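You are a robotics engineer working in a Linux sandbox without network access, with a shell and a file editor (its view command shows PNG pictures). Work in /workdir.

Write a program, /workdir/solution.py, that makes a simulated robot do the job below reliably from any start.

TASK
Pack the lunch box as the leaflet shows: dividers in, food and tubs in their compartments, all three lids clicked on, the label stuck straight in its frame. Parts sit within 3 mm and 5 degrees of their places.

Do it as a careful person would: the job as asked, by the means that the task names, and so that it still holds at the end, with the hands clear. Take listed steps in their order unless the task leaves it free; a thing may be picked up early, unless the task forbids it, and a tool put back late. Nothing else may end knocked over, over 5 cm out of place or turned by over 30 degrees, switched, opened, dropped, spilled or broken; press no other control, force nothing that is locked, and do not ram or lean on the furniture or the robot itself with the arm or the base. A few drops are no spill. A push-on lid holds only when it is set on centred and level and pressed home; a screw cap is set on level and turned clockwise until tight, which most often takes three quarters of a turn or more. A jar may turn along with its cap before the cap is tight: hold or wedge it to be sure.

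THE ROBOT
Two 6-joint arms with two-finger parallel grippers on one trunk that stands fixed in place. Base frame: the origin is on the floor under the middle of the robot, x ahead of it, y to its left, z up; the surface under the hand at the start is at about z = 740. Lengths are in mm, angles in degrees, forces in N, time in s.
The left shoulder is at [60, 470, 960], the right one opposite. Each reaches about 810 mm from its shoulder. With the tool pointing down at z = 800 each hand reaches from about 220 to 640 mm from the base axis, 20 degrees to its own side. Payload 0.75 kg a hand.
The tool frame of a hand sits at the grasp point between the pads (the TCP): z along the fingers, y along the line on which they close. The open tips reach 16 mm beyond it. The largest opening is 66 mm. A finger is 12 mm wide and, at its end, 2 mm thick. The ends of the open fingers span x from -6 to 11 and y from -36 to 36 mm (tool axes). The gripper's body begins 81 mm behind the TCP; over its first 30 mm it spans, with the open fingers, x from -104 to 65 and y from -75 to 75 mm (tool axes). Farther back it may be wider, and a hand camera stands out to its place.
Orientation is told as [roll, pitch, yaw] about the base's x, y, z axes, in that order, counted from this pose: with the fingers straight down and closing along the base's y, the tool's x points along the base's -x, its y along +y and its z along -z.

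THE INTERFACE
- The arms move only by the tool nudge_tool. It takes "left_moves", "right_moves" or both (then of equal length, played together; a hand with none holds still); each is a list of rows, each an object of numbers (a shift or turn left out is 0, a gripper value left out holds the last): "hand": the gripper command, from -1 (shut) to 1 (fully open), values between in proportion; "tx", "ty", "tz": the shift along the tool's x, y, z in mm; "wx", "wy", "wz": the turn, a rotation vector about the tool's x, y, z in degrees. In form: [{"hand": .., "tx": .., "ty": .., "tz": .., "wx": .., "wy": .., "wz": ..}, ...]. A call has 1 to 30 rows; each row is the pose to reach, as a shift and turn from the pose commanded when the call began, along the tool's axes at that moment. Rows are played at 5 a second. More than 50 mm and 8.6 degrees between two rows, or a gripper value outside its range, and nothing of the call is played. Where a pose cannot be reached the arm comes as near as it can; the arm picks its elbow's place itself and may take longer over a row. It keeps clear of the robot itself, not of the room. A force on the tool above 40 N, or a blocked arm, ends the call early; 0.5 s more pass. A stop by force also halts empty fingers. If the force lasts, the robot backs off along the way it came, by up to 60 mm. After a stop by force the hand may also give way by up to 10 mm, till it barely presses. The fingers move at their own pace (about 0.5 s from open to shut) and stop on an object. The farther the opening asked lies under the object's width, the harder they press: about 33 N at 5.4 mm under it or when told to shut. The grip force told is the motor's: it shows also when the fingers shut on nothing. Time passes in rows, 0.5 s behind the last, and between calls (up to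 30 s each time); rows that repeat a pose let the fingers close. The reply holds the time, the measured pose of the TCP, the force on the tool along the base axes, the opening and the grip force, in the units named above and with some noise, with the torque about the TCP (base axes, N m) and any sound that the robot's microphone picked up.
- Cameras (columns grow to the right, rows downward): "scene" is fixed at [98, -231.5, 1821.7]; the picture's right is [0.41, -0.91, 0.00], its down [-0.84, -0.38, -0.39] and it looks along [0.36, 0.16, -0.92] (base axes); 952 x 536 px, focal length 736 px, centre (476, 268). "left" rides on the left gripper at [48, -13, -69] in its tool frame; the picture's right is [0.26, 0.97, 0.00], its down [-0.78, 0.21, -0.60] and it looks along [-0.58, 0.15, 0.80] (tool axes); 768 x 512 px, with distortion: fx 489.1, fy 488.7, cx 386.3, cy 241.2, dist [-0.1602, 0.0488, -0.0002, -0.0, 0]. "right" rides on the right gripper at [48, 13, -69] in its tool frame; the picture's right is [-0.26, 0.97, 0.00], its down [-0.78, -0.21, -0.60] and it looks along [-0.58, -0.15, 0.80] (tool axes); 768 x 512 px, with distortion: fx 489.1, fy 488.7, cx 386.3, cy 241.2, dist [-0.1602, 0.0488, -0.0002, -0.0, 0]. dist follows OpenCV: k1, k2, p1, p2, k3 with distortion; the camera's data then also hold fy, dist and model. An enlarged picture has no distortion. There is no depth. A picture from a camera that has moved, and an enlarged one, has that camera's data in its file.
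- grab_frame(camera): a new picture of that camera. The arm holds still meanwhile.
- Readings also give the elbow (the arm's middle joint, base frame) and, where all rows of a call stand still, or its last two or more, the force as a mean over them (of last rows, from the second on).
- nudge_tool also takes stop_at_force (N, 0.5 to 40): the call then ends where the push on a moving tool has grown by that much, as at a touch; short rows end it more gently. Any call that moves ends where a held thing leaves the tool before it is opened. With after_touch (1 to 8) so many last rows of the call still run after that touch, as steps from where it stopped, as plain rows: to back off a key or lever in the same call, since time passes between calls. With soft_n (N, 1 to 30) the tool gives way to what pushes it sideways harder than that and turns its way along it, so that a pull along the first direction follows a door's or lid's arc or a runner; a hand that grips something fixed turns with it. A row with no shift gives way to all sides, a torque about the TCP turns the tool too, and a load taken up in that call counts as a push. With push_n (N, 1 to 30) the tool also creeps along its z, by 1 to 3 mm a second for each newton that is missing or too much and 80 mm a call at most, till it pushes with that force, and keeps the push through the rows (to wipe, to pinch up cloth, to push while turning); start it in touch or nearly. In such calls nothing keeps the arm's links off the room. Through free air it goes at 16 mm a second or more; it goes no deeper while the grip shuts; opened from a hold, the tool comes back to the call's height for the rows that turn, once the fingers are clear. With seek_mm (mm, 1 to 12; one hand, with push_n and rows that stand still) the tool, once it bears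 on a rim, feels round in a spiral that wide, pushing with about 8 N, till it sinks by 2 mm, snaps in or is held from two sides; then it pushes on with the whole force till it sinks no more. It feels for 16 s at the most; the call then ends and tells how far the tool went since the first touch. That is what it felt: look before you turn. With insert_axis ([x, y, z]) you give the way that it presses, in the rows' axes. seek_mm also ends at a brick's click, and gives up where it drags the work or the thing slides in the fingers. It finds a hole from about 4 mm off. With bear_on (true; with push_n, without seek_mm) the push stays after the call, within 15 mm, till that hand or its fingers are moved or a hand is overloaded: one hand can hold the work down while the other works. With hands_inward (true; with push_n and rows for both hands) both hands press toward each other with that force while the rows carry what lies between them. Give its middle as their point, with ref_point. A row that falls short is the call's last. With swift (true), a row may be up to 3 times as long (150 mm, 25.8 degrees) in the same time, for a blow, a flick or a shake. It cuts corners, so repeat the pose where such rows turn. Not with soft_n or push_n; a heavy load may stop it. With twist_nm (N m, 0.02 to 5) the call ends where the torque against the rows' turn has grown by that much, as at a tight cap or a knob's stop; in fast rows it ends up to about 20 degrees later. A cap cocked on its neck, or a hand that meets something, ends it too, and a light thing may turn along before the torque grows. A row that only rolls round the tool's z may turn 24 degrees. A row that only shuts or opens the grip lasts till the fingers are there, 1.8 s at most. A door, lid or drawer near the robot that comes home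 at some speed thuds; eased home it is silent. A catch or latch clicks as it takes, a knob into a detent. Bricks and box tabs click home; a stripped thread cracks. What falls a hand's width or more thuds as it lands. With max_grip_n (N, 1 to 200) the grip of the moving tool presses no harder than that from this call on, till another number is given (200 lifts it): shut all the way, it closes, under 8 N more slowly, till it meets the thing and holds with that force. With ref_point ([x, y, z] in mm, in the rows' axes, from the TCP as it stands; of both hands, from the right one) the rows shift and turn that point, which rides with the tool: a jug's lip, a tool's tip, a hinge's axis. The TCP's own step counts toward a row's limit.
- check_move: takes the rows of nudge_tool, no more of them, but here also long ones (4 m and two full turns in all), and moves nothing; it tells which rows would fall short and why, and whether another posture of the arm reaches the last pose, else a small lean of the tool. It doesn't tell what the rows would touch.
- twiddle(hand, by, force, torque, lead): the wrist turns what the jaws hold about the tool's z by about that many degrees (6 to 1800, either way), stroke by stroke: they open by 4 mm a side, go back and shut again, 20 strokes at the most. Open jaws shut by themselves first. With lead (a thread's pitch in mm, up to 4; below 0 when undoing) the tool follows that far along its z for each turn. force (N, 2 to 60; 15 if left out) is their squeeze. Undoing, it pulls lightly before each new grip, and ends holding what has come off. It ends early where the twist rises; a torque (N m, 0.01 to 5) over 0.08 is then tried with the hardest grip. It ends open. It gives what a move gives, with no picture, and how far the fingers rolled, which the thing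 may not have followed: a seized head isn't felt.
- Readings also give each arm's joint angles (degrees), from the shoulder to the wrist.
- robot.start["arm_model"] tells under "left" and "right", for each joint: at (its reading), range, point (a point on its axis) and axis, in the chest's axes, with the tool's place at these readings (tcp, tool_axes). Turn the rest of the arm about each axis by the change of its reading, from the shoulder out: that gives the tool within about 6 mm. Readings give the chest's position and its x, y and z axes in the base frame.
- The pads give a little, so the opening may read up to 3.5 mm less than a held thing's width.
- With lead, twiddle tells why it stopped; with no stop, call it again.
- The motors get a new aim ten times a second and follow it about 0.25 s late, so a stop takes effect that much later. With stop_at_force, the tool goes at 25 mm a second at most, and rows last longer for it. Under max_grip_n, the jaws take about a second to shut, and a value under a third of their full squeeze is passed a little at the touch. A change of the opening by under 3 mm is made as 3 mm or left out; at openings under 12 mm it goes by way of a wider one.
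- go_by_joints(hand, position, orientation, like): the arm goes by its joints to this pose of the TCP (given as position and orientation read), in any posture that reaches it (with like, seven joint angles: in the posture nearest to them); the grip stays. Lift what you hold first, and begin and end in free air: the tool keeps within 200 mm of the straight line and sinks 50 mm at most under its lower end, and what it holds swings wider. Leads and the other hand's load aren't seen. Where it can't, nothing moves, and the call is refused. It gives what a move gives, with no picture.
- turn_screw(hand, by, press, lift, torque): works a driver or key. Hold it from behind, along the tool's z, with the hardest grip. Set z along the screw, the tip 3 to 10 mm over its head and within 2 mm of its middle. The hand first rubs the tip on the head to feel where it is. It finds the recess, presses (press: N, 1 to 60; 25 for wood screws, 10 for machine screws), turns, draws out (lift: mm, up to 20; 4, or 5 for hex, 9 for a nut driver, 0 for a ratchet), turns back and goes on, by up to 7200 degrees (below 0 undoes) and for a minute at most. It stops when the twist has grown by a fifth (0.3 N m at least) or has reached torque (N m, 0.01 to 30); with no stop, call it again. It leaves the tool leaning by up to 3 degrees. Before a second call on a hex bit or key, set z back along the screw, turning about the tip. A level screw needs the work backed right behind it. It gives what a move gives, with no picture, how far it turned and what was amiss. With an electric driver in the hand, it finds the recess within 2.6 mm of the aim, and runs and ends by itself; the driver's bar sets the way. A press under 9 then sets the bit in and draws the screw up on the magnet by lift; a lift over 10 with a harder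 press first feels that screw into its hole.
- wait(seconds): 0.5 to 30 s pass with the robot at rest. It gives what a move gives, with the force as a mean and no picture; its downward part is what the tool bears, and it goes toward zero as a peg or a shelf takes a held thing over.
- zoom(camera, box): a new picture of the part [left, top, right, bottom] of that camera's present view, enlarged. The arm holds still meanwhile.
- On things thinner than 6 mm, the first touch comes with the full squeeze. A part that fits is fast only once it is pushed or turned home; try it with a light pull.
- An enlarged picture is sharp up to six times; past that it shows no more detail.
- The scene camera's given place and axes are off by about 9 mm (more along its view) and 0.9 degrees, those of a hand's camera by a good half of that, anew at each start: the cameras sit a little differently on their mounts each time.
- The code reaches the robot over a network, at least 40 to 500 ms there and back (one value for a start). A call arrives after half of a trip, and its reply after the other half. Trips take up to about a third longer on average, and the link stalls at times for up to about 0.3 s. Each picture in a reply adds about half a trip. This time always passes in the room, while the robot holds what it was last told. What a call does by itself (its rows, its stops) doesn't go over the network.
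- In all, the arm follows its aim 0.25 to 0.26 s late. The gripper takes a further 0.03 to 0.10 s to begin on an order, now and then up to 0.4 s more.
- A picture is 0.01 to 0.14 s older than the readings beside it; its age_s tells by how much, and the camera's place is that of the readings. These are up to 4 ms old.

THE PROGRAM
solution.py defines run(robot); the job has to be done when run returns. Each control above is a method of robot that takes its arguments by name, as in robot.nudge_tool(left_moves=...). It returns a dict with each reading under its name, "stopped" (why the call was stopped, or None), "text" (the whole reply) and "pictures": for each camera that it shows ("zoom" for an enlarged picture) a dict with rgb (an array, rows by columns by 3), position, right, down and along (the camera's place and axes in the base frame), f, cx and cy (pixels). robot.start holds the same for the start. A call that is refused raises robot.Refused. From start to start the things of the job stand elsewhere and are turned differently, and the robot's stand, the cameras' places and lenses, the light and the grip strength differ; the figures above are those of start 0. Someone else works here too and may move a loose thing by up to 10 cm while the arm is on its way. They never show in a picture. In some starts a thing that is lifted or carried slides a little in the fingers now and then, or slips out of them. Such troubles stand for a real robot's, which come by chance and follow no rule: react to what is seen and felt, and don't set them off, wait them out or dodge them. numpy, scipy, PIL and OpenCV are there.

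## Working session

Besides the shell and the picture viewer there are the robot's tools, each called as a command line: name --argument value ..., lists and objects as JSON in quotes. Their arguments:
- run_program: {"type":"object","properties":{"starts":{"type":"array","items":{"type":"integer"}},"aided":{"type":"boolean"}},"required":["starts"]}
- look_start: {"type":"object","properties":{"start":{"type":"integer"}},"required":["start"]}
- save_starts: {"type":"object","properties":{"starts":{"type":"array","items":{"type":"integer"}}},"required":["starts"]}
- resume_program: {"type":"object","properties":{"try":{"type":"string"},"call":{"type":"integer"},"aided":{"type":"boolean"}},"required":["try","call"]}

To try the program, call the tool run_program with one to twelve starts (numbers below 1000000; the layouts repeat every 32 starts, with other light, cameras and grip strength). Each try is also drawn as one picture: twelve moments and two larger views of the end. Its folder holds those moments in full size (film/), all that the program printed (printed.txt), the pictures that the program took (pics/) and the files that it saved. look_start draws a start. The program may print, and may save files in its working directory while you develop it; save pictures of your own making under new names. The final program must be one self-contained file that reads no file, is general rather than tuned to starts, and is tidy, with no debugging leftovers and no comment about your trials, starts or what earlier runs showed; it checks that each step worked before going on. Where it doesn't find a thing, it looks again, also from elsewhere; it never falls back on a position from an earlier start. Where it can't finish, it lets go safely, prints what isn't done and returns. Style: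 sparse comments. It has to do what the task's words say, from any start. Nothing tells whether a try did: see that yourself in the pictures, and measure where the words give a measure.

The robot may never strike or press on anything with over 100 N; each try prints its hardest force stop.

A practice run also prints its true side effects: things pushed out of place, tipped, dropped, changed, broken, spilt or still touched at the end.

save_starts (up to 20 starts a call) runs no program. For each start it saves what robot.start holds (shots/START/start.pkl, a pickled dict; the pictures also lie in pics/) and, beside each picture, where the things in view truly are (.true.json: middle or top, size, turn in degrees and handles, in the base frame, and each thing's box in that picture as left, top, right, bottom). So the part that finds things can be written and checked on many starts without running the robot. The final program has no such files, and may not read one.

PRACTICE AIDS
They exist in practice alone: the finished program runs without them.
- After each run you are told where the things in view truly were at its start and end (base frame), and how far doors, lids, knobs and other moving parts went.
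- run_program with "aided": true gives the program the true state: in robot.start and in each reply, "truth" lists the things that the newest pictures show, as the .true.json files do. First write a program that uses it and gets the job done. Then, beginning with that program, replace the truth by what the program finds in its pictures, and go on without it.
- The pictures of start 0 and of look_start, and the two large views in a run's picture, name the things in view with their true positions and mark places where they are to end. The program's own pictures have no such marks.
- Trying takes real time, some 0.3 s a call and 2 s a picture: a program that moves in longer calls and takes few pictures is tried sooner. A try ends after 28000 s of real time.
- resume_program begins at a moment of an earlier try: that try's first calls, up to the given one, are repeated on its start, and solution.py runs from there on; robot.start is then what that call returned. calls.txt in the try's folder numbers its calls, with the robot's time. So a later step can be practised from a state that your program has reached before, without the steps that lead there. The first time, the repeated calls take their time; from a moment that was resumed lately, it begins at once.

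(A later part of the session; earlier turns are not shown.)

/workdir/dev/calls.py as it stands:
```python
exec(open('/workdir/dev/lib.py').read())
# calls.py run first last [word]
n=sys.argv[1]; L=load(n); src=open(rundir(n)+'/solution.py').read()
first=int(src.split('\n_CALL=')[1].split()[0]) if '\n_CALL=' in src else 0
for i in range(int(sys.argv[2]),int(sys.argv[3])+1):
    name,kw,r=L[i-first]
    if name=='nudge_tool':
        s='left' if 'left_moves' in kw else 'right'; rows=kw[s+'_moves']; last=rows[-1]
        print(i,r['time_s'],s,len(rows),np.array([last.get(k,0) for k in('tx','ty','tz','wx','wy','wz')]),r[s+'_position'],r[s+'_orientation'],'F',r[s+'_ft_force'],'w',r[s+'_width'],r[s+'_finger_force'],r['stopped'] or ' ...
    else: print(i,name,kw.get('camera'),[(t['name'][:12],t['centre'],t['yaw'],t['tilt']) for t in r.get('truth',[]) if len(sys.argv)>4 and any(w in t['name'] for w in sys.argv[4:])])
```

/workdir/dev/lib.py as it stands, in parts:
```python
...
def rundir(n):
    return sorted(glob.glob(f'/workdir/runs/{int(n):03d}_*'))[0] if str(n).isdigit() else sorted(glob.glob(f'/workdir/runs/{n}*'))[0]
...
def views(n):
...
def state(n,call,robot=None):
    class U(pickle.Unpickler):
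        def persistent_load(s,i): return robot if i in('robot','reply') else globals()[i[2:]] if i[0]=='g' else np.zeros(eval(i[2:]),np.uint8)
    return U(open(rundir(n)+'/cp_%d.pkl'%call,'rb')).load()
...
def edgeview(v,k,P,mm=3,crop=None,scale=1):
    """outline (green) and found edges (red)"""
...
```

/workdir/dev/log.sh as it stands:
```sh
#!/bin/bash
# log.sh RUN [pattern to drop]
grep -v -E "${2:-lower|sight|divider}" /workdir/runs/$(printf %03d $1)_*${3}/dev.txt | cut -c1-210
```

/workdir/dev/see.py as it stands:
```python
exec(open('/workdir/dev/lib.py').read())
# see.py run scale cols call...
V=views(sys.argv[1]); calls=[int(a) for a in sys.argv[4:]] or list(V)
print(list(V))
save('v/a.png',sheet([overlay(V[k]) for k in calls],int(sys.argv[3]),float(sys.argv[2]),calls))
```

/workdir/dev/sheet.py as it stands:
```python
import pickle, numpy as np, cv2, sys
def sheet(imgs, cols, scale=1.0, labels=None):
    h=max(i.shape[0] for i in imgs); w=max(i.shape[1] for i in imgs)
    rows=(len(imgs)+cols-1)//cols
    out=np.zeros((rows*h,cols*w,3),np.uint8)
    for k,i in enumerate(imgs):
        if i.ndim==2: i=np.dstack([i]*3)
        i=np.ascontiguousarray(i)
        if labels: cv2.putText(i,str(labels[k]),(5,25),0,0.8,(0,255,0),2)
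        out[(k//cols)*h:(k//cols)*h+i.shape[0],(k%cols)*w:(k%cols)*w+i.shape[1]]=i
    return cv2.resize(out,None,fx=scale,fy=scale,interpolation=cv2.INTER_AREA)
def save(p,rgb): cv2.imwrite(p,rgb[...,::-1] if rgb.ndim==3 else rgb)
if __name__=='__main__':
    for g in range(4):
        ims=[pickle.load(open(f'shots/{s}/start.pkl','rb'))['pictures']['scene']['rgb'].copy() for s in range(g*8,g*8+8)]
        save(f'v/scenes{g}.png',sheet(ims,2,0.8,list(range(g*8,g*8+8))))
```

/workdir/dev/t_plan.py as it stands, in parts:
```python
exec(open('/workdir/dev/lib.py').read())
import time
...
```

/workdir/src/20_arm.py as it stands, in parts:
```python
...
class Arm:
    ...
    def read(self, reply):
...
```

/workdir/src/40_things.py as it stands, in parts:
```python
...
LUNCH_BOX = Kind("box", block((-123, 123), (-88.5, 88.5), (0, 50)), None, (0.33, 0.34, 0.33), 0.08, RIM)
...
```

```bash
cd /workdir; for s in 2 31; do echo "=== $s"; dev/log.sh 38 "sight|^\[[0-9]+\] +(lower|trim|spot|grip|in hand|release|press)|lies|checkpoint" start$s | cut -c1-120 | head -70; done
```

```text
=== 2
[4]    scene [ 5.75 -4.27  9.03  0.44  0.31 -0.65] 190 190
[57] calibration [  0.91  -0.13   0.4   -1.42  -2.02  -2.12   1.14   3.74   6.25  -6.17  -0.59   0.14  -0.04  -0.26  -0.
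[58]    scene [ 5.76 -4.5   9.03  0.46  0.31 -0.65] 190 190
[58] box [ 351.   -177.86  740.  ] -85.86796904857633 [([348.0, -179.0, 765.0], -86.0, 0)] [array([1.1 , 0.98, 0.92]), a
[66] long divider right boxed cost 4.7 lean 10 [ 351.   -177.86  744.  ] [ 26.6   58.31  48.22  11.07  71.15 -65.46] [ 3
[89] short divider right boxed cost 3.4 lean 0 [ 349.11 -138.54  744.  ] [ 32.93  56.58  51.12   1.42  74.05 -56.07] [ 4
[108] short divider right boxed cost 2.1 lean 0 [ 356.28 -218.67  744.  ] [ 34.96  49.26  65.66   1.42  66.83 -54.3 ] [ 
[127] croquette left relay cost 2.2 lean 0 [328.  -6. 740.] [ 36.95  20.76 126.12  -0.07  32.99 -47.94] [ 60.58  52.76  
[129]    mishap the croquette isn't where it was
[134] croquette left relay cost 4.9 lean 6 [296. -10. 740.] [ 38.69  21.23 125.35   6.3   37.98 126.37] [ 66.37  49.32  
[150] croquette right boxed cost 7.1 lean 0 [391.75 -94.71 743.99] [ 62.11  46.99  73.87   1.42  60.89 -24.96] [ 47.37  
[175] rib left relay cost 2.6 lean 0 [358.  -4. 740.] [ 47.55  29.56 108.63  -0.07  41.68 -36.87] [ 57.81  55.91  56.7  
[188] rib right boxed cost 3.0 lean 0 [ 397.59 -174.5   743.99] [56.57 55.29 57.8   1.42 68.67 13.7 ] [ 39.98  35.97  95
[206] rib right boxed cost 3.5 lean 0 [ 397.59 -174.5   743.99] [ 40.29  35.8   95.31   1.42  50.63 -51.16] [ 40.59  36.
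[226] chicken bite right boxed cost 12.6 lean 23 [ 420.49 -233.98  744.  ] [68.46 58.87 52.65 12.25 49.08 65.58] [ 38.27
[251] chicken bite left relay cost 1.3 lean 0 [358.  -4. 740.] [ 53.87  20.6  126.44  -0.07  32.83  38.85] [57.9  56.62 
[269] chicken bite right boxed cost 6.4 lean 23 [ 423.33 -272.91  744.01] [ 62.9   45.59  80.65 -25.2   43.03 -20.71] [ 
[293] chicken bite left relay cost 1.3 lean 0 [358.  -4. 740.] [ 46.41  14.49 138.48  -0.07  26.9   46.39] [57.9  56.62 
[307] chicken bite right boxed cost 2.4 lean 0 [ 385.51 -256.13  744.01] [56.37 55.13 58.11  1.42 68.51 14.4 ] [ 32.19  
[330] rice roll right boxed cost 5.0 lean 0 [ 286.02 -102.45  744.  ] [68.34 63.16 40.93  1.42 77.66 86.37] [57.18 33.97
[356] rice roll right boxed cost 8.9 lean 10 [325.92 -99.52 743.99] [62.48 64.17 38.84  0.78 68.76  5.72] [ 56.82  34.21
[383] radish tub left relay cost 1.0 lean 10 [356.  -4. 740.] [28.93 36.04 95.38  0.3  38.46 -1.36] [58.15 48.12 71.23  
[396] radish tub right boxed cost 2.1 lean 0 [ 311.81 -180.77  744.02] [57.06 54.05 58.63  1.42 69.08  0.1 ] [ 48.05  26
[416] sauce tub left relay cost 1.5 lean 10 [358.  -4. 740.] [23.61 51.76 63.93  1.34 54.25 -7.13] [57.97 48.32 70.82  0
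[429] sauce tub right boxed cost 3.0 lean 0 [ 317.66 -260.56  744.05] [ 57.06  54.32  57.46   1.42  69.97 -14.9 ] [ 38.2
[450] tub lid left relay cost 9.0 lean 0 [292. -10. 740.] None [ 64.2   50.63  68.86  -0.07  60.38 124.18]
[463] tub lid right boxed cost 3.0 lean 0 [ 312.47 -180.63  769.52] [62.58 47.63 74.83  1.42 59.3  -9.38] [ 47.99  25.53
   <call 502 t=1120.2> None ['heard: snap']
[508] tub lid left relay cost 8.3 lean 0 [292. -10. 740.] [ 48.35  65.19  39.37  -0.07  75.31 123.32] [ 64.2   50.63  68
[509]    mishap the left hand was stopped on its way
[514] tub lid left relay cost 9.0 lean 0 [294. -10. 740.] None [ 64.01  50.8   68.51  -0.07  60.56 123.98]
[535] tub lid right boxed cost 3.6 lean 0 [ 317.04 -261.87  769.5 ] [ 61.93  47.86  74.35   1.42  59.54 -10.04] [ 38.18 
   <call 562 t=1245.8> None ['heard: snap']
[566] long divider right boxed cost 4.5 lean 18 [ 354.71 -177.65  744.  ] [ 44.54  32.8  103.     1.45  50.11 -46.2 ] [ 
[573]    mishap the right hand met something on its way down
[575] long divider right boxed cost 5.0 lean 31 [ 361.84 -170.88  744.  ] [ 44.72  38.53  99.74   1.55  55.3  -44.84] [ 
   <call 576 t=1283.4> stopped in row 28 (right hand): the force on the tool passed its limit at 43 N (the readings are 
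[576]    mishap the right hand was stopped on its way
[580] long divider right boxed cost 2.5 lean 0 [ 364.5  -168.95  744.  ] [ 44.18  31.64 100.16   1.42  49.95 -46.16] [ 4
[596]    mishap the right hand met something on its way down
[605]    mishap the right hand met something on its way down
[612]    mishap the right hand met something on its way down
[613]    mishap the right hand was stopped on its way
[620]    mishap the right hand met something on its way down
FAILED the long divider doesn't go into its place
Traceback (most recent call last):
  File "solution.py", line 2119, in run
    for tub in c.of_kind(RADISH, SAUCE): c.cap(tub, contents)
                                         ~~~~~^^^^^^^^^^^^^^^
  File "solution.py", line 1889, in cap
    return self.pack(contents)
           ~~~~~~~~~^^^^^^^^^^
  File "solution.py", line 1795, in pack
    self.fetch(thing)
    ~~~~~~~~~~^^^^^^^
  File "solution.py", line 1755, in fetch
    if self.move(thing, aside) or aside:
       ~~~~~~~~~^^^^^^^^^^^^^^
  File "solution.py", line 1725, in move
    self.deliver(thing, plan, held, boxed)
    ~~~~~~~~~~~~^^^^^^^^^^^^^^^^^^^^^^^^^^
  File "solution.py", line 1741, in deliver
    raise Failed("the %s doesn't go into its place" % thing.kind.name)
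<run_path>.Failed: the long divider doesn't go into its place
real 1402 s, cpu 96 s, sim 1373.0
=== 31
[4]    scene [-18.79   9.31 -11.52  -0.38  -1.16   0.15] 189 190
[58] calibration [ -1.86  -0.07   0.49   2.73  -0.42  -4.23   1.2    3.24   0.81   0.08   0.17   0.09  -0.13  -0.23   0.
[59]    scene [-18.85   9.35 -11.52  -0.38  -1.16   0.15] 189 190
[61]    scene [-18.9    9.29 -11.55  -0.38  -1.16   0.15] 189 190
[115] calibration [ -1.83  -0.1    0.54   2.73  -0.47  -4.17   1.08   3.22   0.76   0.04   0.17   0.11  -0.12  -0.2    0
[116]    scene [-18.77   9.34 -11.5   -0.38  -1.16   0.15] 189 190
[118]    scene [-18.88   9.38 -11.53  -0.39  -1.16   0.15] 189 190
[172] calibration [ -1.78  -0.16   0.55   2.64  -0.46  -4.08   0.81   3.08   0.71  -0.03   0.13   0.2   -0.18  -0.18   0
[173]    scene [-18.89   9.34 -11.53  -0.38  -1.16   0.15] 189 190
[173] box [319.41 -40.75 740.  ] -91.06979494298788 [([313.0, -39.0, 765.0], -91.0, 0)] [array([1.02, 1.  , 0.97]), arra
[181] long divider right boxed cost 14.3 lean 30 [319.41 -40.75 744.  ] None [ 49.4   29.75 112.77  53.36  23.91  93.14]
[200] short divider right boxed cost 11.0 lean 20 [321.97   0.57 744.  ] [ 32.03  60.55  45.36  16.67  65.51 -64.06] [ 7
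[224] short divider right boxed cost 5.2 lean 10 [319.73 -78.45 744.  ] [ 36.46  55.42  54.04   6.59  65.37 123.78] [52.
[243] croquette left boxed cost 5.2 lean 0 [366.15  40.71 744.  ] [ 20.84  12.91 140.31  -0.44  28.41 -66.36] [ 54.88  4
[260] rib left boxed cost 4.9 lean 10 [364.6  -39.23 744.  ] [ 31.89  17.09 133.18  18.73  26.23 -71.39] [ 57.49  57.04 
[282] rib right boxed cost 4.8 lean 0 [364.6  -39.23 744.  ] [ 56.46  48.78  69.24  -2.64  62.04 -31.1 ] [ 56.69  49.13 
[297] chicken bite left relay cost 5.0 lean 12 [474.  18. 740.] [ 43.17  16.17 136.5   26.24  28.73 -13.99] [45.42 60.8 
[316] chicken bite right boxed cost 14.5 lean 23 [ 381.91 -100.58  744.  ] [  50.04   57.78   55.54    3.94   44.36 -101
[338] chicken bite right boxed cost 26.0 lean 25 [ 382.34 -100.35  744.  ] [ 56.23  34.3  103.51 -35.76  24.02  -4.05] [
[357] chicken bite left relay cost 6.3 lean 10 [478.  24. 740.] [ 37.23  14.88 139.32  10.34  35.91  24.56] [ 45.18  61.
[374] chicken bite right boxed cost 10.8 lean 23 [ 382.54 -139.16  743.99] [  50.01   59.14   52.78    3.8    45.76 -101
[398] chicken bite right boxed cost 22.5 lean 23 [ 382.52 -139.14  743.99] [ 55.86  33.59 104.28 -38.32  33.7   -2.26] [
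[413] chicken bite left relay cost 7.7 lean 16 [468.  -6. 740.] [ 19.03  12.46 145.88  16.58  36.77 -30.44] [47.28 60.5 
[431] chicken bite right boxed cost 8.5 lean 10 [ 347.03 -119.13  744.  ] [50.63 63.63 40.75 -3.38 65.71  8.19] [ 55.97 
[450] rice roll left boxed cost 1.0 lean 0 [260.81  41.8  744.01] [ 56.84  23.03 121.15  -0.44  37.44  53.57] [64.73 39.
[469] rice roll left boxed cost 1.0 lean 0 [300.82  41.27 744.  ] [ 46.72  27.82 111.62  -0.44  42.19  58.44] [60.55 42.
[498] radish tub left boxed cost 2.5 lean 0 [279.76 -38.45 744.01] [21.69 47.61 71.36 -0.44 62.65 93.41] [ 66.51  53.28 
[521] sauce tub left boxed cost 12.4 lean 20 [ 278.72 -118.45  744.  ] [ 15.98  24.89 118.47  15.69  19.48 -31.89] [ 67.
[546] tub lid left boxed cost 13.6 lean 10 [279.93 -37.94 769.51] [38.04 64.99 39.97 -1.95 66.76  5.28] [68.07 46.14 71.
   <call 582 t=1175.1> None ['heard: snap']
[586] short divider left boxed cost 14.0 lean 21 [323.09   0.7  744.  ] [57.77 54.91 57.89 12.88 78.33 49.4 ] [57.84 55.
[621]    mishap the left hand met something on its way down
[640]    mishap the left hand met something on its way down
[657]    mishap the left hand met something on its way down
[674]    mishap the left hand met something on its way down
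FAILED the left hand can't reach along a straight line
Traceback (most recent call last):
  File "solution.py", line 2119, in run
    for tub in c.of_kind(RADISH, SAUCE): c.cap(tub, contents)
                                         ~~~~~^^^^^^^^^^^^^^^
  File "solution.py", line 1889, in cap
    return self.pack(contents)
           ~~~~~~~~~^^^^^^^^^^
  File "solution.py", line 1795, in pack
    self.fetch(thing)
    ~~~~~~~~~~^^^^^^^
  File "solution.py", line 1755, in fetch
    if self.move(thing, aside) or aside:
       ~~~~~~~~~^^^^^^^^^^^^^^
  File "solution.py", line 1725, in move
    self.deliver(thing, plan, held, boxed)
    ~~~~~~~~~~~~^^^^^^^^^^^^^^^^^^^^^^^^^^
  File "solution.py", line 1735, in deliver
    return self.set_down(thing, plan, goal, held, boxed)
           ~~~~~~~~~~~~~^^^^^^^^^^^^^^^^^^^^^^^^^^^^^^^^
  File "solution.py", line 1644, in set_down
    self.lower(arm, tool, 12)
    ~~~~~~~~~~^^^^^^^^^^^^^^^
  File "solution.py", line 1573, in lower
    done = arm.go(stage, speed=45)
  File "solution.py", line 458, in go
    path += self.line(goal, speed, path[-1] if path else None)
            ~~~~~~~~~^^^^^^^^^^^^^^^^^^^^^^^^^^^^^^^^^^^^^^^^^
  File "solution.py", line 451, in line
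    raise Failed("the %s hand can't reach along a straight line" % self.side)
<run_path>.Failed: the left hand can't reach along a straight line
real 1352 s, cpu 122 s, sim 1316.5
```

```bash
cd /workdir; for s in 2 31 37 0 8; do echo "=== $s"; grep -E "lies (long|short)" runs/038_start$s/dev.txt | sed -e 's/lies//; s/divider//; s/array//; s/   */ /g' | cut -c1-100 | awk '{a[NR]=$0} END {for(i=1;i<=NR;i++) if (i<=6 || i>NR-6) print a[i]}'; done
```

```text
=== 2
[88] long True [-0.36 0.42] -0.0 ('true', ([-1. , 0.1, 0. ]), 0, 0)
[107] long True [0.08 0.32] 0.1 ('true', ([0., 0., 0.]), 0, 0)
[107] short True [-0.82 0.36] -0.0 ('true', ([-1. , 0.9, 0. ]), 0, 0)
[125] long True [0.09 0.31] 0.1 ('true', ([0., 0., 0.]), 0, 0)
[125] short True [-0.83 0.39] -0.0 ('true', ([-1. , 0.9, 0. ]), 0, 0)
[125] short True [0.25 0.48] -0.1 ('true', ([0.1, 0.1, 0. ]), 0, 0)
[575] long True [-3.26 0.21] 0.0 ('true', ([0., 0., 0.]), 0, 0)
[575] short True [-0.63 3.6 ] -0.0 ('true', ([-0. , 0.1, 0. ]), 0, 0)
[575] short True [0.7 0.3] -0.1 ('true', ([ 1. , -0.2, 0. ]), 0, 0)
[579] long False [-3.26 0.21] 0.0 ('true', ([0., 0., 0.]), 0, 0)
[579] short True [-0.55 3.87] -0.1 ('true', ([-0. , 0.2, 0. ]), 0, 0)
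[579] short True [ 1.11 -0.29] -0.0 ('true', ([ 1. , -1.3, 0. ]), 0, 0)
=== 31
[199] long True [-0.4 0.1] 0.0 ('true', ([-1., -0., 0.]), 0, 0)
[223] long True [0.2 0.07] 0.0 ('true', ([0., 0., 0.]), 0, 0)
[223] short True [-0.98 -0.26] 0.0 ('true', ([-1. , -0.8, 0. ]), 0, 0)
[242] long True [0.11 0.02] 0.0 ('true', ([0., 0., 0.]), 0, 0)
[242] short True [-0.99 -0.17] 0.0 ('true', ([-1. , -0.8, 0. ]), 0, 0)
[242] short True [0.53 0.08] 0.0 ('true', ([ 0. , -0.3, 0. ]), 0, 0)
[544] long True [0.23 0.01] -0.0 ('true', ([0., 0., 0.]), 0, 0)
[544] short True [-1. 0.08] 0.0 ('true', ([-1. , -0.6, 0. ]), 0, 0)
[544] short True [0.37 0.24] -0.0 ('true', ([ 1. , -0.4, 0. ]), 0, 0)
[586] long True [-1.05 0.26] -0.0 ('true', ([0., 0., 0.]), 0, 0)
[586] short True [-0.71 -3.86] 0.0 ('true', ([-1. , -0.6, 0. ]), 0, 0)
[586] short True [ 0.05 -3.94] -0.0 ('true', ([ 1. , -0.4, 0. ]), 0, 0)
=== 37
[87] long True [-0.48 0.36] 0.0 ('true', ([0., 0., 0.]), 0, 0)
[105] long True [-0.15 0.34] 0.1 ('true', ([0., 0., 0.]), 0, 0)
[105] short True [-0.98 0.55] -0.0 ('true', ([-1.2, -0.2, 0. ]), 0, 0)
[123] long True [0.16 0.34] -0.0 ('true', ([0., 0., 0.]), 0, 0)
[123] short True [-0.94 0.54] -0.0 ('true', ([-1.1, 0.8, 0. ]), 0, 0)
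[123] short True [0.14 0.57] -0.0 ('true', ([0.2, 0.3, 0. ]), 0, 0)
[542] long True [-2.27 0.41] 0.0 ('true', ([0., 0., 0.]), 0, 0)
[542] short True [-0.59 0.32] -0.1 ('true', ([-0.8, -0.5, 0. ]), 0, 0)
[542] short True [0.32 0.43] -0.1 ('true', ([-0.2, -1.2, 0. ]), 0, 0)
[565] long True [-3.03 0.43] 0.0 ('true', ([0., 0., 0.]), 0, 0)
[565] short True [-0.41 1.61] -0.1 ('true', ([-0.3, -0.3, 0. ]), 0, 0)
[565] short True [ 0.44 -1.02] -0.1 ('true', ([0.3, 0.3, 0. ]), 0, 0)
=== 0
[85] long True [ 0.35 -0.22] 0.0 ('true', ([0., 0., 0.]), 0, 0)
[107] long True [0.88 0.12] -0.1 ('true', ([0., 0., 0.]), 0, 0)
[107] short True [-0.69 0.38] 0.0 ('true', ([-1. , -0.3, 0. ]), 0, 0)
[127] long True [0.37 0.23] 0.0 ('true', ([0., 0., 0.]), 0, 0)
[127] short True [-0.61 0.27] 0.0 ('true', ([-0. , -0.3, 0. ]), 0, 0)
[127] short True [0.14 0.61] -0.0 ('true', ([0. , 0.3, 0. ]), 0, 0)
[610] long True [0.67 0.31] -0.1 ('true', ([0., 0., 0.]), 0, 0)
[610] short True [-0.58 0.23] -0.0 ('true', ([-0. , -0.3, 0. ]), 0, 0)
[610] short True [0.12 0.63] -0.1 ('true', ([0. , 0.3, 0. ]), 0, 0)
[661] long True [0.4 0.35] -0.1 ('true', ([0., 0., 0.]), 0, 0)
[661] short True [-0.6 0.59] -0.0 ('true', ([-0. , -0.3, 0. ]), 0, 0)
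[661] short True [0.14 0.81] -0.1 ('true', ([0. , 0.3, 0. ]), 0, 0)
=== 8
[83] long True [0.7 0.28] -0.0 ('true', ([0., 0., 0.]), 0, 0)
[108] long True [0.28 0.05] -0.1 ('true', ([0., 0., 0.]), 0, 0)
[108] short True [0.11 0.5 ] 0.0 ('true', ([-0.4, -0.2, 0. ]), 0, 0)
[130] long True [0.28 0.05] -0.0 ('true', ([0., 0., 0.]), -1, 0)
[130] short True [0.06 0.43] 0.0 ('true', ([-0.6, 1.2, 0. ]), 0, 0)
[130] short True [0.91 0.42] -0.2 ('true', ([0.3, 0.8, 0. ]), -1, 0)
[404] long True [0.38 0.29] -0.0 ('true', ([0., 0., 0.]), 0, 0)
[404] short True [0.09 0.23] 0.0 ('true', ([-0.4, 0.2, 0. ]), 0, 0)
[404] short True [1.04 0.14] -0.0 ('true', ([ 0.4, -0.2, 0. ]), 0, 0)
[437] long True [0.39 0.3 ] -0.0 ('true', ([0., 0., 0.]), 0, 0)
[437] short True [0.09 0.21] 0.0 ('true', ([-0.4, 0.2, 0. ]), 0, 0)
[437] short True [0.89 0.17] -0.0 ('true', ([ 0.4, -0.2, 0. ]), 0, 0)
```

```bash
cd /workdir; for s in 37 8 0; do echo "=== $s"; dev/log.sh 38 "sight|^\[[0-9]+\] +(lower|trim|spot|grip|in hand|release|press|scene|calib|hook|band|frame)|lies|checkpoint|^  File|^    |~~~" start$s | cut -c1-100 | head -70; done
```

```text
=== 37
[58] box [ 297.49 -233.96  740.  ] -83.42759427590316 [([299.0, -238.0, 765.0], -85.0, 0)] [array([1
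[66] long divider right boxed cost 0.3 lean 0 [ 297.49 -233.96  744.  ] [ 29.76  47.8   68.6    0.97
[88] short divider right boxed cost 1.7 lean 0 [ 293.31 -194.03  744.  ] [ 34.33  46.05  72.07   0.9
[106] short divider right boxed cost 1.6 lean 0 [ 303.11 -274.45  744.  ] [ 37.32  41.69  80.64   0.
[125] croquette left relay cost 10.6 lean 20 [436. -58. 740.] [ 51.23  35.97  99.89 -11.9   58.06 -2
[138] croquette right boxed cost 7.2 lean 0 [ 332.4  -149.92  744.  ] [45.9  54.5  58.83  0.97 67.73
[157] rib right boxed cost 14.8 lean 20 [ 341.49 -229.4   744.  ] None [ 29.15  23.44 123.75  39.51 
[180] rib right boxed cost 4.7 lean 0 [ 341.49 -229.4   744.  ] [ 39.86  26.08 114.64   0.97  40.34 
[195] chicken bite left relay cost 2.5 lean 12 [258. -72. 740.] [ 49.79  17.95 133.44  22.36  17.27 
[214] chicken bite right boxed cost 18.0 lean 0 [ 366.81 -287.89  744.  ] [ 62.18  35.94  96.88   0.
[234] chicken bite right boxed cost 25.6 lean 20 [ 381.62 -285.63  744.  ] [ 17.93  22.61 126.22  40
[256] chicken bite right boxed cost 24.7 lean 0 [ 397.13 -283.17  744.  ] [ 28.42  25.75 115.29   0.
[269] rib right boxed cost 4.8 lean 0 [ 373.44 -227.24  744.  ] [ 36.85  28.54 109.77   0.97  42.75 
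[286] chicken bite right boxed cost 30.8 lean 20 [ 408.58 -280.42  744.  ] [ 16.64  25.94 119.27  36
   <call 295 t=662.5> stopped in row 8 (right hand): the held thing left the tool; the commanded pos
[295]    mishap the right hand was stopped on its way
[295]    mishap the right hand was stopped on its way
[298] chicken bite right boxed cost 20.2 lean 0 [ 408.58 -280.42  744.  ] [ 27.4   27.01 113.7    0.
[322] chicken bite right boxed cost 24.4 lean 10 [ 422.01 -274.14  744.  ] [ 21.32  28.34 111.25  16
[340] chicken bite right boxed cost 22.2 lean 10 [ 437.55 -268.19  744.  ] [ 21.57  30.17 107.58  15
[359] rib right boxed cost 16.5 lean 0 [ 405.33 -218.49  744.  ] [ 34.95  31.98 102.28   0.97  46.8 
[374] chicken bite right boxed cost 28.0 lean 0 [ 450.76 -263.15  744.  ] [ 26.24  32.41 101.44   0.
[393] chicken bite right boxed cost 28.8 lean 25 [ 461.39 -258.59  744.  ] [ 15.32  32.78 107.15  41
[423] chicken bite right boxed cost 22.0 lean 25 [ 460.1  -260.58  744.  ] [  20.06   28.62  115.62 
[446] chicken bite right boxed cost 12.6 lean 23 [ 479.64 -294.52  744.  ] [  64.78   65.29   39.7  
[477] chicken bite right boxed cost 20.2 lean 23 [ 479.63 -294.52  744.  ] [  19.97   28.7   114.64 
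[494] chicken bite right boxed cost 4.4 lean 10 [ 438.78 -296.35  744.  ] [67.44 53.03 61.5   2.23 5
[519] rice roll right boxed cost 0.9 lean 0 [ 280.72 -204.03  744.01] [64.19 49.03 69.38  0.97 62.65
[543] rice roll right boxed cost 2.6 lean 0 [ 315.02 -183.44  744.  ] [57.67 58.99 49.38  0.97 72.69
[565] long divider right boxed cost 0.3 lean 2 [ 375.31 -239.55  744.  ] [ 35.44  26.59 110.51   1.0
[580]    mishap the right hand met something on its way down
[599]    mishap the right hand met something on its way down
[615]    mishap the right hand met something on its way down
[634]    mishap the right hand met something on its way down
[653]    mishap the right hand met something on its way down
FAILED the long divider doesn't go into its place
Traceback (most recent call last):
<run_path>.Failed: the long divider doesn't go into its place
real 1376 s, cpu 105 s, sim 1286.1
=== 8
[57] box [ 366.56 -172.15  740.  ] -8.245678174879783 [([366.0, -174.0, 765.0], -8.0, 0)] [array([1.
[65] long divider right boxed cost 12.4 lean 20 [ 366.56 -172.15  744.  ] [ 24.72  65.32  36.64  14.
[84] short divider right boxed cost 5.7 lean 20 [ 327.07 -165.84  744.  ] [ 28.1   57.7   51.54  15.
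[109] short divider right boxed cost 2.9 lean 0 [ 408.29 -177.56  744.  ] [ 36.22  57.97  48.66  -4.
[132] croquette left relay cost 6.2 lean 10 [382. -32. 740.] [ 32.53  23.53 121.58  16.91  30.28 -68
[150] croquette right boxed cost 6.6 lean 0 [ 296.21 -115.66  744.  ] [ 55.54  53.1   61.89  -4.54  
[171] rib left relay cost 2.5 lean 0 [324. -28. 740.] [ 47.85  34.27  99.27   0.17  46.29 -39.03] [6
[185] rib right boxed cost 5.7 lean 10 [ 374.98 -127.94  744.  ] [57.29 51.11 66.68  4.26 68.32 53.2
[216] chicken bite right boxed cost 8.0 lean 23 [ 438.   -118.52  744.01] [68.54 56.05 58.7   8.06 4
[248] chicken bite left relay cost 1.0 lean 10 [316. -28. 740.] [ 45.34  15.27 138.19   0.09  16.37 
[262] chicken bite right boxed cost 12.7 lean 23 [ 476.58 -124.2   744.01] [ 70.29  42.43  87.48 -35
[288] chicken bite left relay cost 1.0 lean 10 [316. -28. 740.] [ 52.21  20.8  127.07   3.85  22.09 
[304] chicken bite right boxed cost 1.4 lean 0 [ 452.05 -157.48  744.01] [ 61.68  46.8   75.22  -4.5
[324] rice roll right boxed cost 2.6 lean 0 [ 280.46 -221.18  743.99] [ 69.43  59.11  49.38  -4.54  
[346] rice roll right boxed cost 5.3 lean 10 [ 286.28 -181.6   743.99] [ 60.94  59.71  48.11   1.13 
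[370] radish tub left relay cost 2.3 lean 10 [316. -28. 740.] [46.05 57.13 53.14  0.   59.55  3.43] 
[383] radish tub right boxed cost 1.4 lean 0 [ 362.52 -213.04  744.  ] [61.38 45.98 75.07 -4.54 59.0
[406] sauce tub left relay cost 7.5 lean 30 [316. -28. 740.] [41.54 62.27 47.63 -8.48 40.73 18.94] [
[418] sauce tub right boxed cost 3.2 lean 0 [ 441.73 -224.68  744.02] [61.44 45.44 75.48 -4.54 59.17
FAILED the tub lid can't be brought to its place
Traceback (most recent call last):
<run_path>.Failed: the tub lid can't be brought to its place
real 878 s, cpu 80 s, sim 824.4
=== 0
[58] box [ 428.59 -152.91  740.  ] -94.06439536919486 [([429.0, -148.0, 765.0], -93.0, 0)] [array([1
[66] long divider right boxed cost 33.0 lean 26 [ 428.59 -152.91  744.  ] None [ 35.17  33.13  98.76
[88] short divider right boxed cost 18.0 lean 13 [ 431.16 -113.81  744.  ] [ 28.8   60.53  44.1   -4
[108] short divider right boxed cost 30.0 lean 26 [ 426.36 -194.49  744.  ] [25.1  61.93 44.07  5.86
[129] croquette left relay cost 1.2 lean 0 [302.  -2. 740.] [ 26.94  32.1  103.95  -2.72  45.51 -67.
[144] croquette right boxed cost 8.2 lean 0 [480.43 -76.34 744.  ] [  64.2    48.66   70.81   -1.32 
[170] rib left relay cost 2.3 lean 0 [296. -38. 740.] [ 38.47  38.37  91.39  -2.71  51.78 -55.01] [6
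[184] rib right boxed cost 1.5 lean 0 [ 474.92 -156.13  744.  ] [  62.92   42.44   84.02   -1.32   5
[213] chicken bite left relay cost 0.0 lean 0 [310.   6. 740.] [ 47.44  32.39 103.36  -2.72  45.8   
[226] chicken bite right boxed cost 9.3 lean 23 [ 489.17 -218.25  744.  ] [ 66.36  39.62  93.3  -18.
[253] chicken bite left relay cost 0.0 lean 0 [312.   6. 740.] [ 30.62  23.33 121.43  -2.72  36.79 -
[266] chicken bite right boxed cost 6.4 lean 23 [ 486.47 -257.17  744.  ] [ 68.93  41.66  89.06 -26.
   <call 275 t=607.4> stopped in row 7 (right hand): the held thing left the tool; the commanded pos
[275]    mishap the right hand was stopped on its way
[275]    mishap the right hand was stopped on its way
[280] chicken bite right boxed cost 6.4 lean 23 [ 486.48 -257.16  744.  ] [ 68.65  40.54  91.39 -27.
[304] chicken bite left relay cost 1.0 lean 10 [296. -38. 740.] [ 37.84  23.62 121.76   6.13  27.2  
[323] chicken bite right boxed cost 1.4 lean 0 [ 451.4  -235.19  744.  ] [62.81 43.63 81.62 -1.32 53
[344] rice roll left relay cost 1.0 lean 10 [296. -38. 740.] [ 51.59  34.33  99.94   4.    38.31 -27
[361] rice roll right boxed cost 1.0 lean 0 [374.7  -69.01 744.  ] [62.58 43.54 81.55 -1.32 53.22 50
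[384] rice roll right boxed cost 15.5 lean 0 [374.7  -69.01 744.  ] [53.09 45.93 74.62 -1.32 57.78 6
[397] rice roll right boxed cost 6.5 lean 0 [374.71 -68.91 744.  ] [53.03 45.01 77.   -1.32 56.31 60
[421] rice roll left relay cost 1.0 lean 10 [296. -38. 740.] [47.17 41.81 84.92 -3.16 44.83  3.66] [
[438] rice roll right boxed cost 1.1 lean 0 [414.62 -71.68 744.  ] [62.6  43.59 81.46 -1.32 53.27 50
[461] rice roll right boxed cost 5.0 lean 0 [414.62 -71.69 744.  ] [49.58 49.45 68.13 -1.32 60.74 56
[481] radish tub left relay cost 18.7 lean 40 [294. -68. 740.] None [60.09 44.65 90.49 62.78 22.39 9
[495] radish tub right boxed cost 1.5 lean 0 [ 389.1  -150.11  744.01] [61.53 38.18 90.62 -1.32 49.5
[514] sauce tub left relay cost 2.3 lean 10 [296. -38. 740.] [29.63 56.34 55.08 -2.56 60.14  0.75] [
[529] sauce tub right boxed cost 1.8 lean 0 [ 383.54 -229.91  744.01] [62.83 42.25 81.82 -1.32 54.25
[548] tub lid left relay cost 27.0 lean 30 [294. -68. 740.] None [  68.36   46.02   85.82  -15.07   
[570] tub lid right boxed cost 3.1 lean 0 [ 390.42 -149.29  769.51] [61.43 40.1  90.46 -1.32 47.75 3
   <call 606 t=1233.3> None ['heard: snap']
[612] tub lid left relay cost 4.2 lean 0 [302.  -6. 740.] [20.65 57.44 55.39 -2.72 68.72 51.84] [63.
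[628] tub lid right boxed cost 3.2 lean 0 [ 384.41 -229.85  769.51] [ 63.85  48.79  72.76  -1.32  56
   <call 657 t=1327.8> None ['heard: snap']
[662] big lid right boxed cost 3.3 lean 0 [ 431.96 -153.13  781.46] [-14.74  20.79 125.66  -1.32  31
   <call 688 t=1386.1> None ['heard: snap']
[693] label plan (np.float64(0.09767781832574583), 0) (25, 60)
[697]    label [-4.97 -1.63  2.08 -0.56 -0.05  0.04] fit 0.98 vis 0.84 [([577.0, -442.0, 815.0], -83
[704]    pinch [-2.    0.1  -4.03 -0.17  0.67  0.08] 15.0 [([577.0, -442.0, 815.0], -83.0, 0)]
[706]    pinched [ 0.73  1.01  0.34 -0.08 -0.33  0.21] 0.1 [([579.0, -441.0, 820.0], -83.0, 0)]
DONE
real 1560 s, cpu 98 s, sim 1483.6
```

```bash
cd /workdir; sed -n 1,36p runs/038_start46/dev.txt | cut -c1-190 | grep -v "sight [a-kr-z]" | tail -24; python3 dev/calls.py 038_start46 78 93 | cut -c1-220; python3 dev/see.py 038_start46 0.6 2 68 75 81 93
```

```text
[4]    scene [ 42.5  -26.76 -15.51   1.45   1.93   1.08] 176 190
[57] calibration [  0.14   0.22  -0.77  -0.1    0.59   0.63  -0.55   5.7   -0.27  -3.1   -0.1    0.15   0.17  -0.09  -0.04  -0.34   0.42   0.57   3.68  -0.25  -3.52   2.1    1.18  -0.37   0.
[58]    scene [ 42.27 -26.68 -15.51   1.45   1.92   1.07] 175 190
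[58] box [ 418.94 -157.1   740.  ] -3.802239670089817 [([418.0, -158.0, 765.0], -4.0, 0)] [array([1.09, 0.98, 0.93]), array([1., 1., 1.])] [1.06 0.99 0.95]
[59]       sight long divider [ 665.73 -200.28  746.  ] -90.1 score 0.62 fit 0.89 vis 1.00 like 0.72 [([667.0, -200.0, 766.0], -89.0, 0)]
[63]       sight label [ 602.49 -466.68  815.5 ] -56.3 score 0.75 fit 1.00 vis 1.00 like 0.73 [([606.0, -472.0, 815.0], -56.0, 0)]
== checkpoint 65 t 179.9
[66]       sight long divider [ 665.9  -200.23  746.  ] -90.1 score 0.72 fit 0.89 vis 1.00 like 0.79 [([667.0, -200.0, 766.0], -89.0, 0)]
[66] long divider right boxed cost 23.1 lean 16 [ 418.94 -157.1   744.  ] [ 18.65  64.14  37.39   6.04  63.05 105.16] [34.92 48.93 67.63  6.68 71.32 35.76]
[68]    mishap the long divider isn't where it was
== checkpoint 71 t 192.9
[72]       sight long divider [ 665.6 -195.6  746. ] -90.1 score 0.69 fit 0.90 vis 1.00 like 0.63 [([667.0, -200.0, 766.0], -89.0, 0)]
[73]       sight long divider [ 665.87 -200.28  746.  ] -90.1 score 0.74 fit 0.89 vis 1.00 like 0.77 [([667.0, -200.0, 766.0], -89.0, 0)]
[73] long divider right boxed cost 23.1 lean 16 [ 418.74 -157.2   744.  ] [ 18.64  64.12  37.43   6.05  63.03 105.15] [34.93 48.89 67.71  6.68 71.28 35.74]
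[75]    spot [ 2.88 -0.    0.88]
[77]       lower [-0.36  0.94 -1.54 -0.21  0.2  -0.06] [-14.   -5.1   1.3]
[78]    grip [ 0.29  2.32  0.26  0.08  0.32 -0.04] width 2.4 force 33.5
78 214.3 right 1 [0. 0. 0. 0. 0. 0.] [667.4, -244.3, 785.9] [13.0, 9.8, -86.6] F [-13.5, -4.3, 3.9] w 2.4 33.5  
79 220.1 right 25 [ 102.58 -189.37  -84.4    25.51    9.96  -82.26] [459.4, -162.3, 844.1] [0.1, 9.5, -3.6] F [0.8, 0.7, 2.0] w 2.1 32.8  
80 zoom scene []
81 grab_frame right []
82 222.3 right 2 [-2.14  3.69  1.16 -0.52 -0.22 -0.12] [458.8, -161.2, 837.4] [0.2, 9.9, -3.4] F [-8.4, -6.6, 1.8] w 2.1 33.2  
83 223.3 right 1 [-0.36  1.87 -9.33 -0.41 -0.88 -0.05] [460.5, -159.4, 841.1] [0.3, 9.8, -3.3] F [-5.7, -3.4, -0.7] w 2.1 33.2  
84 224.2 right 1 [ 1.87 -1.51  4.7   0.37  0.43  0.08] [460.8, -159.4, 838.8] [0.5, 9.5, -3.3] F [5.3, 4.1, -0.1] w 2.1 32.7  
85 225.2 right 1 [ 0.7   1.08 -1.36  0.01 -0.02 -0.22] [460.5, -159.1, 838.7] [0.5, 9.5, -3.3] F [5.1, 2.8, -0.5] w 2.1 33.9  
86 226.3 right 1 [-2.24 -2.82 -0.31 -0.06  0.02  0.45] [459.2, -160.0, 838.9] [0.2, 9.8, -3.2] F [-2.9, -1.2, -0.5] w 2.1 33.0  
87 227.9 right 4 [-1.24 -2.99 21.41  0.42  1.03  0.19] [459.0, -160.3, 825.7] [0.1, 10.0, -3.3] F [-0.6, 0.4, 0.8] w 2.1 33.6  
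88 229.5 right 4 [-1.9   0.02 11.61 -0.14  0.05  0.07] [460.5, -159.9, 816.2] [0.2, 9.9, -3.4] F [-0.3, -0.2, 4.0] w 2.1 33.1  
89 231.2 right 4 [ 0.97  0.69 14.54  0.12  0.28 -0.17] [458.5, -160.5, 803.4] [0.5, 10.1, -3.3] F [1.5, 1.7, 4.4] w 2.1 33.5  
90 232.8 right 4 [-2.36 -0.05 12.75  0.35 -0.2   0.31] [458.3, -161.5, 795.9] [0.4, 10.0, -3.4] F [-1.3, -2.2, 11.7] w 2.1 32.9  
91 234.8 right 6 [  7.63   3.38 -60.09  -0.34  -0.48  -0.08] [460.8, -159.3, 843.3] [0.0, 9.9, -3.3] F [-7.6, -5.8, 0.6] w 2.1 32.5  
92 zoom scene []
93 grab_frame right []
[3, 4, 58, 59, 60, 61, 62, 63, 66, 68, 71, 72, 73, 75, 80, 81, 92, 93, 103, 104, 113, 114, 122, 123]
```

View /workdir/v/a.png

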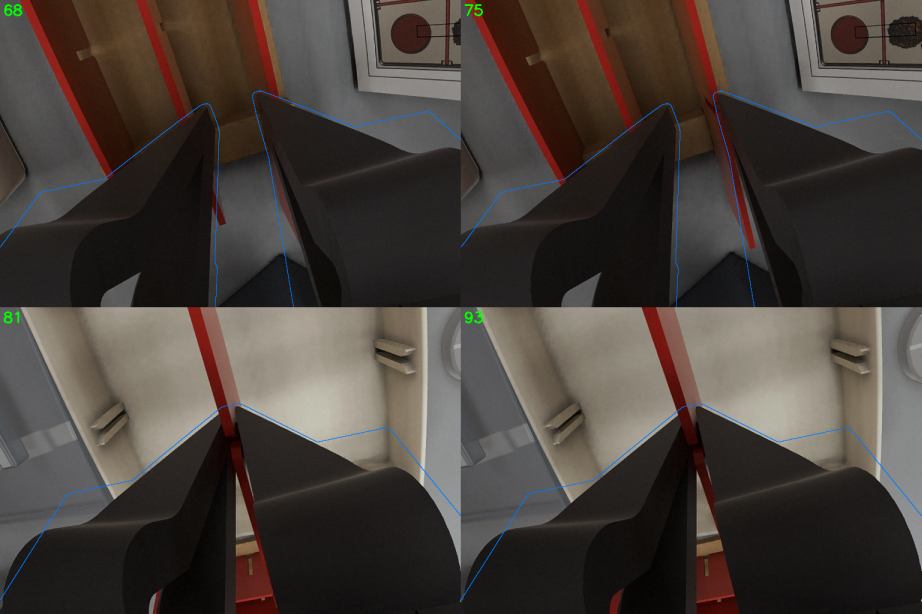

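```bash
cd /workdir; python3 dev/calls.py 038_start46 73 123 "long div" cream | grep -E "zoom|grab" | cut -c1-220; python3 dev/see.py 038_start46 0.55 2 80 92 103 104; cat dev/lib.py
```

```text
73 zoom scene [('cream lunch ', [418.0, -158.0, 765.0], -4.0, 0), ('long divider', [667.0, -200.0, 766.0], -89.0, 0)]
75 grab_frame right [('cream lunch ', [418.0, -158.0, 765.0], -4.0, 0), ('long divider', [667.0, -200.0, 766.0], -89.0, 0)]
80 zoom scene [('cream lunch ', [418.0, -158.0, 765.0], -4.0, 0), ('long divider', [413.0, -158.0, 827.0], -4.0, 0)]
81 grab_frame right [('cream lunch ', [418.0, -158.0, 765.0], -4.0, 0), ('long divider', [413.0, -158.0, 827.0], -4.0, 0)]
92 zoom scene [('cream lunch ', [418.0, -158.0, 765.0], -4.0, 0), ('long divider', [414.0, -155.0, 835.0], -4.0, 12)]
93 grab_frame right [('cream lunch ', [418.0, -158.0, 765.0], -4.0, 0), ('long divider', [414.0, -155.0, 835.0], -4.0, 12)]
103 zoom scene [('cream lunch ', [418.0, -158.0, 765.0], -4.0, 0), ('long divider', [409.0, -156.0, 835.0], -4.0, 12)]
104 grab_frame right [('cream lunch ', [418.0, -158.0, 765.0], -4.0, 0), ('long divider', [409.0, -156.0, 836.0], -4.0, 12)]
113 zoom scene [('cream lunch ', [418.0, -158.0, 765.0], -4.0, 0), ('long divider', [409.0, -156.0, 832.0], -4.0, 12)]
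114 grab_frame right [('cream lunch ', [418.0, -158.0, 765.0], -4.0, 0), ('long divider', [409.0, -156.0, 832.0], -4.0, 12)]
122 zoom scene [('cream lunch ', [419.0, -157.0, 765.0], -4.0, 0), ('long divider', [408.0, -156.0, 827.0], -5.0, 13)]
123 grab_frame right [('cream lunch ', [419.0, -157.0, 765.0], -4.0, 0), ('long divider', [408.0, -156.0, 827.0], -4.0, 13)]
[3, 4, 58, 59, 60, 61, 62, 63, 66, 68, 71, 72, 73, 75, 80, 81, 92, 93, 103, 104, 113, 114, 122, 123]
import sys, glob, pickle, os, json
sys.path.insert(0,'/workdir/dev')
exec(''.join(open(f).read() for f in sorted(glob.glob('/workdir/src/*.py'))), globals())
from sheet import sheet, save
np.set_printoptions(precision=2, suppress=True, linewidth=200)
def start(s): return pickle.load(open(f'/workdir/shots/{s}/start.pkl','rb'))
def truth(s):
    seen={}
    for c in ('scene','left','right'):
        for t in json.load(open(f'/workdir/shots/{s}/pics/000_{c}.true.json'))['things']: seen[(t['name'],tuple(t['centre']))]=t
    return list(seen.values())
def rundir(n):
    return sorted(glob.glob(f'/workdir/runs/{int(n):03d}_*'))[0] if str(n).isdigit() else sorted(glob.glob(f'/workdir/runs/{n}*'))[0]
def load(n):
    d=rundir(n); f=open(d+'/log.pkl','rb'); L=[]
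    while True:
        try: L.append(pickle.load(f))
        except EOFError: break
    files=sorted(glob.glob(d+'/pics/*.png'),key=lambda s:int(os.path.basename(s).split('_')[0])); by={}
    for x in files: by.setdefault(x.split('_')[-1][:-4],[]).append(x)
    for name,kw,r in L:
        for c,p in r['pictures'].items(): p['file']=by[c].pop(0)
    return L
def rgb(p):
    p=dict(p); p['rgb']=cv2.imread(p['file'])[...,::-1].copy(); return p
class Done(BaseException): pass
class Replay:
    class Refused(Exception): pass
    def __init__(s,n):
        s.L=load(n); s.n=0; s.start=s.get(0)
    def get(s,i):
        r=dict(s.L[i][2]); r['pictures']={c:rgb(p) for c,p in r['pictures'].items()}; return r
    def __getattr__(s,name):
        def call(**kw):
            s.n+=1
            if s.n>=len(s.L) or s.L[s.n][0]!=name: raise Done(f'diverged at {s.n} {name}')
            return s.get(s.n)
        return call
class Still:
    def __init__(s,st): s.start=st
def draw(view,P,col=(0,255,0),im=None,r=1):
    im=np.clip(view.rgb,0,255).astype(np.uint8) if im is None else im
    for u in view.project(np.reshape(P,(-1,3))):
        if np.abs(u).max()<5000: cv2.circle(im,tuple(np.round(u*16).astype(int).tolist()),int(16*r),col,-1,cv2.LINE_AA,4)
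    return im

def true_scene(s):
    st=start(s); p=st['pictures']['scene']; v=View(p,told_pose(p))
    ts=[t for t in json.load(open(f'/workdir/shots/{s}/pics/000_scene.true.json'))['things'] if 'box' in t and max(t['size'])<75]
    X=np.array([t['centre'] for t in ts]); uv=np.array([[(t['box'][0]+t['box'][2])/2,(t['box'][1]+t['box'][3])/2] for t in ts])
    x=solve(lambda y:(v.project(X,v.pose.nudged(y))-uv).ravel()/0.6,np.zeros(6),[9,9,12,1,1,1],scale=2.0,rounds=8)[0]
    return v.pose.nudged(x)

def dbg(*a): print(*a)
def checkpoint(s): pass
def truth_of(*a): return ''
def pic(n,call):
    f=glob.glob(rundir(n)+'/pics/%03d_*.png'%call)[0]; p=json.load(open(f[:-3]+'json')) if os.path.exists(f[:-3]+'json') else {}
    return f
def views(n):
    L=load(n); f=open(rundir(n)+'/views.pkl','rb'); out={}; src=open(rundir(n)+'/solution.py').read()
    first=int(src.split('\n_CALL=')[1].split()[0]) if '\n_CALL=' in src else 0
    class Lazy(dict):
        def __getitem__(s,k):
            c,p,R,h,w=dict.__getitem__(s,k); r=L[c-first][2]; v=View(rgb(list(r['pictures'].values())[0]),Pose(p,R),w)
            v.hidden=np.unpackbits(h)[:v.hidden.size].reshape(v.hidden.shape).astype(bool); v.truth=r.get('truth'); v.name=list(r['pictures'])[0]+str(L[c-first][1].get('camera')); return v
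    out=Lazy()
    while True:
        try: e=pickle.load(f); out[e[0]]=e
        except EOFError: return out
def state(n,call,robot=None):
    class U(pickle.Unpickler):
        def persistent_load(s,i): return robot if i in('robot','reply') else globals()[i[2:]] if i[0]=='g' else np.zeros(eval(i[2:]),np.uint8)
    return U(open(rundir(n)+'/cp_%d.pkl'%call,'rb')).load()
def overlay(v,items=(),dim=True):
    im=np.clip(v.rgb,0,255).astype(np.uint8)
    if dim: im[cv2.morphologyEx(v.hidden.view(np.uint8),cv2.MORPH_GRADIENT,np.ones((2,2)))>0]=(0,120,255)
    for k,P in items: draw(v,P(k.outline(P,v.pose.p)[0]),im=im,r=0.8)
    return im
def edgeview(v,k,P,mm=3,crop=None,scale=1):
    """outline (green) and found edges (red)"""
    sc=v.pixels_per_mm(P.p); img=cv2.GaussianBlur(k.image(v.rgb,v.brightness),(0,0),max(0.5,0.2*k.rough*sc))
    o=placed(P,k.outline(P,v.pose.p)); ok,uv,nrm,vis=v.edges(img,o,max(2,round(mm*sc)),0.3/max(1,0.25*k.rough*sc))
    pu=v.project(o[0]); lo=np.maximum(pu.min(0)-20,0).astype(int); hi=np.minimum(pu.max(0)+20,v.size).astype(int)
    im=overlay(v)[lo[1]:hi[1],lo[0]:hi[0]]; scale=crop/max(im.shape[:2]) if crop else scale
    im=cv2.resize(im,None,fx=scale,fy=scale,interpolation=cv2.INTER_CUBIC)
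    for pts,col in ((pu,(0,255,0)),(uv[ok],(0,0,255))):
        for u in pts: cv2.circle(im,tuple(np.round(((u-lo+0.5)*scale-0.5)*16).astype(int).tolist()),20,col,-1,cv2.LINE_AA,4)
    return im
```

View /workdir/v/a.png

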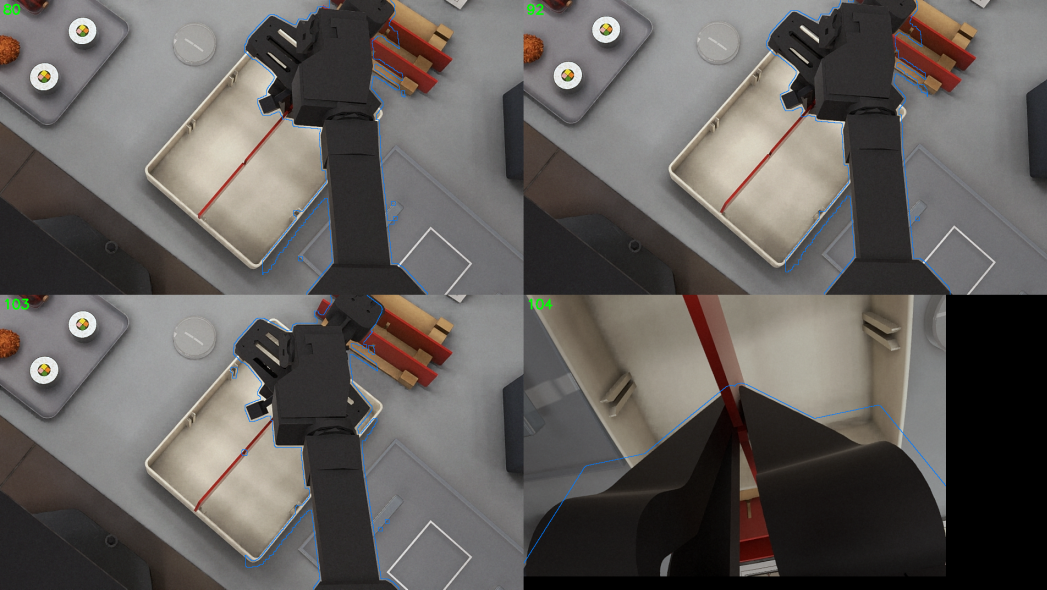

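```bash
cd /workdir; grep -h -E "^\[4\] +scene" runs/0[23]*/dev.txt | sort -u | head -40; cat > dev/t_scene.py <<'E'
exec(open('/workdir/dev/lib.py').read())
n=sys.argv[1]; V=views(n); c=state(n,int(sorted(int(f.split('_')[-1][:-4]) for f in glob.glob(rundir(n)+'/cp_*.pkl'))[0]))
k=[k for k in V if k>50][0]; v=V[k]; v.pose=c.scene_pose
save('v/a.png',edgeview(v,LUNCH_BOX,c.box.pose,2,crop=1100))
E
python3 dev/t_scene.py 038_start46
```

```text
[4]    scene [ 42.5  -26.76 -15.51   1.45   1.93   1.08] 176 190
[4]    scene [ 5.74 -4.27  9.03  0.44  0.31 -0.65] 190 190
[4]    scene [ 5.75 -4.27  9.03  0.44  0.31 -0.65] 190 190
[4]    scene [-0.15  0.33 16.87 -0.3  -0.5  -0.53] 190 190
[4]    scene [-1.32 -5.11 -2.9   0.23 -0.22  0.64] 187 190
[4]    scene [-1.69 -3.69  3.94  0.57  0.1  -0.71] 190 190
[4]    scene [-1.69 -3.69  3.95  0.57  0.1  -0.71] 190 190
[4]    scene [-12.86   1.39   9.71   0.65  -0.41   0.44] 190 190
[4]    scene [-18.79   9.31 -11.51  -0.38  -1.16   0.15] 189 190
[4]    scene [-18.79   9.31 -11.52  -0.38  -1.16   0.15] 189 190
[4]    scene [-5.46 -4.88  4.3   0.47  0.11 -0.73] 190 190
[4]    scene [16.84 -0.44 11.16  0.26  0.98 -0.52] 188 190
```

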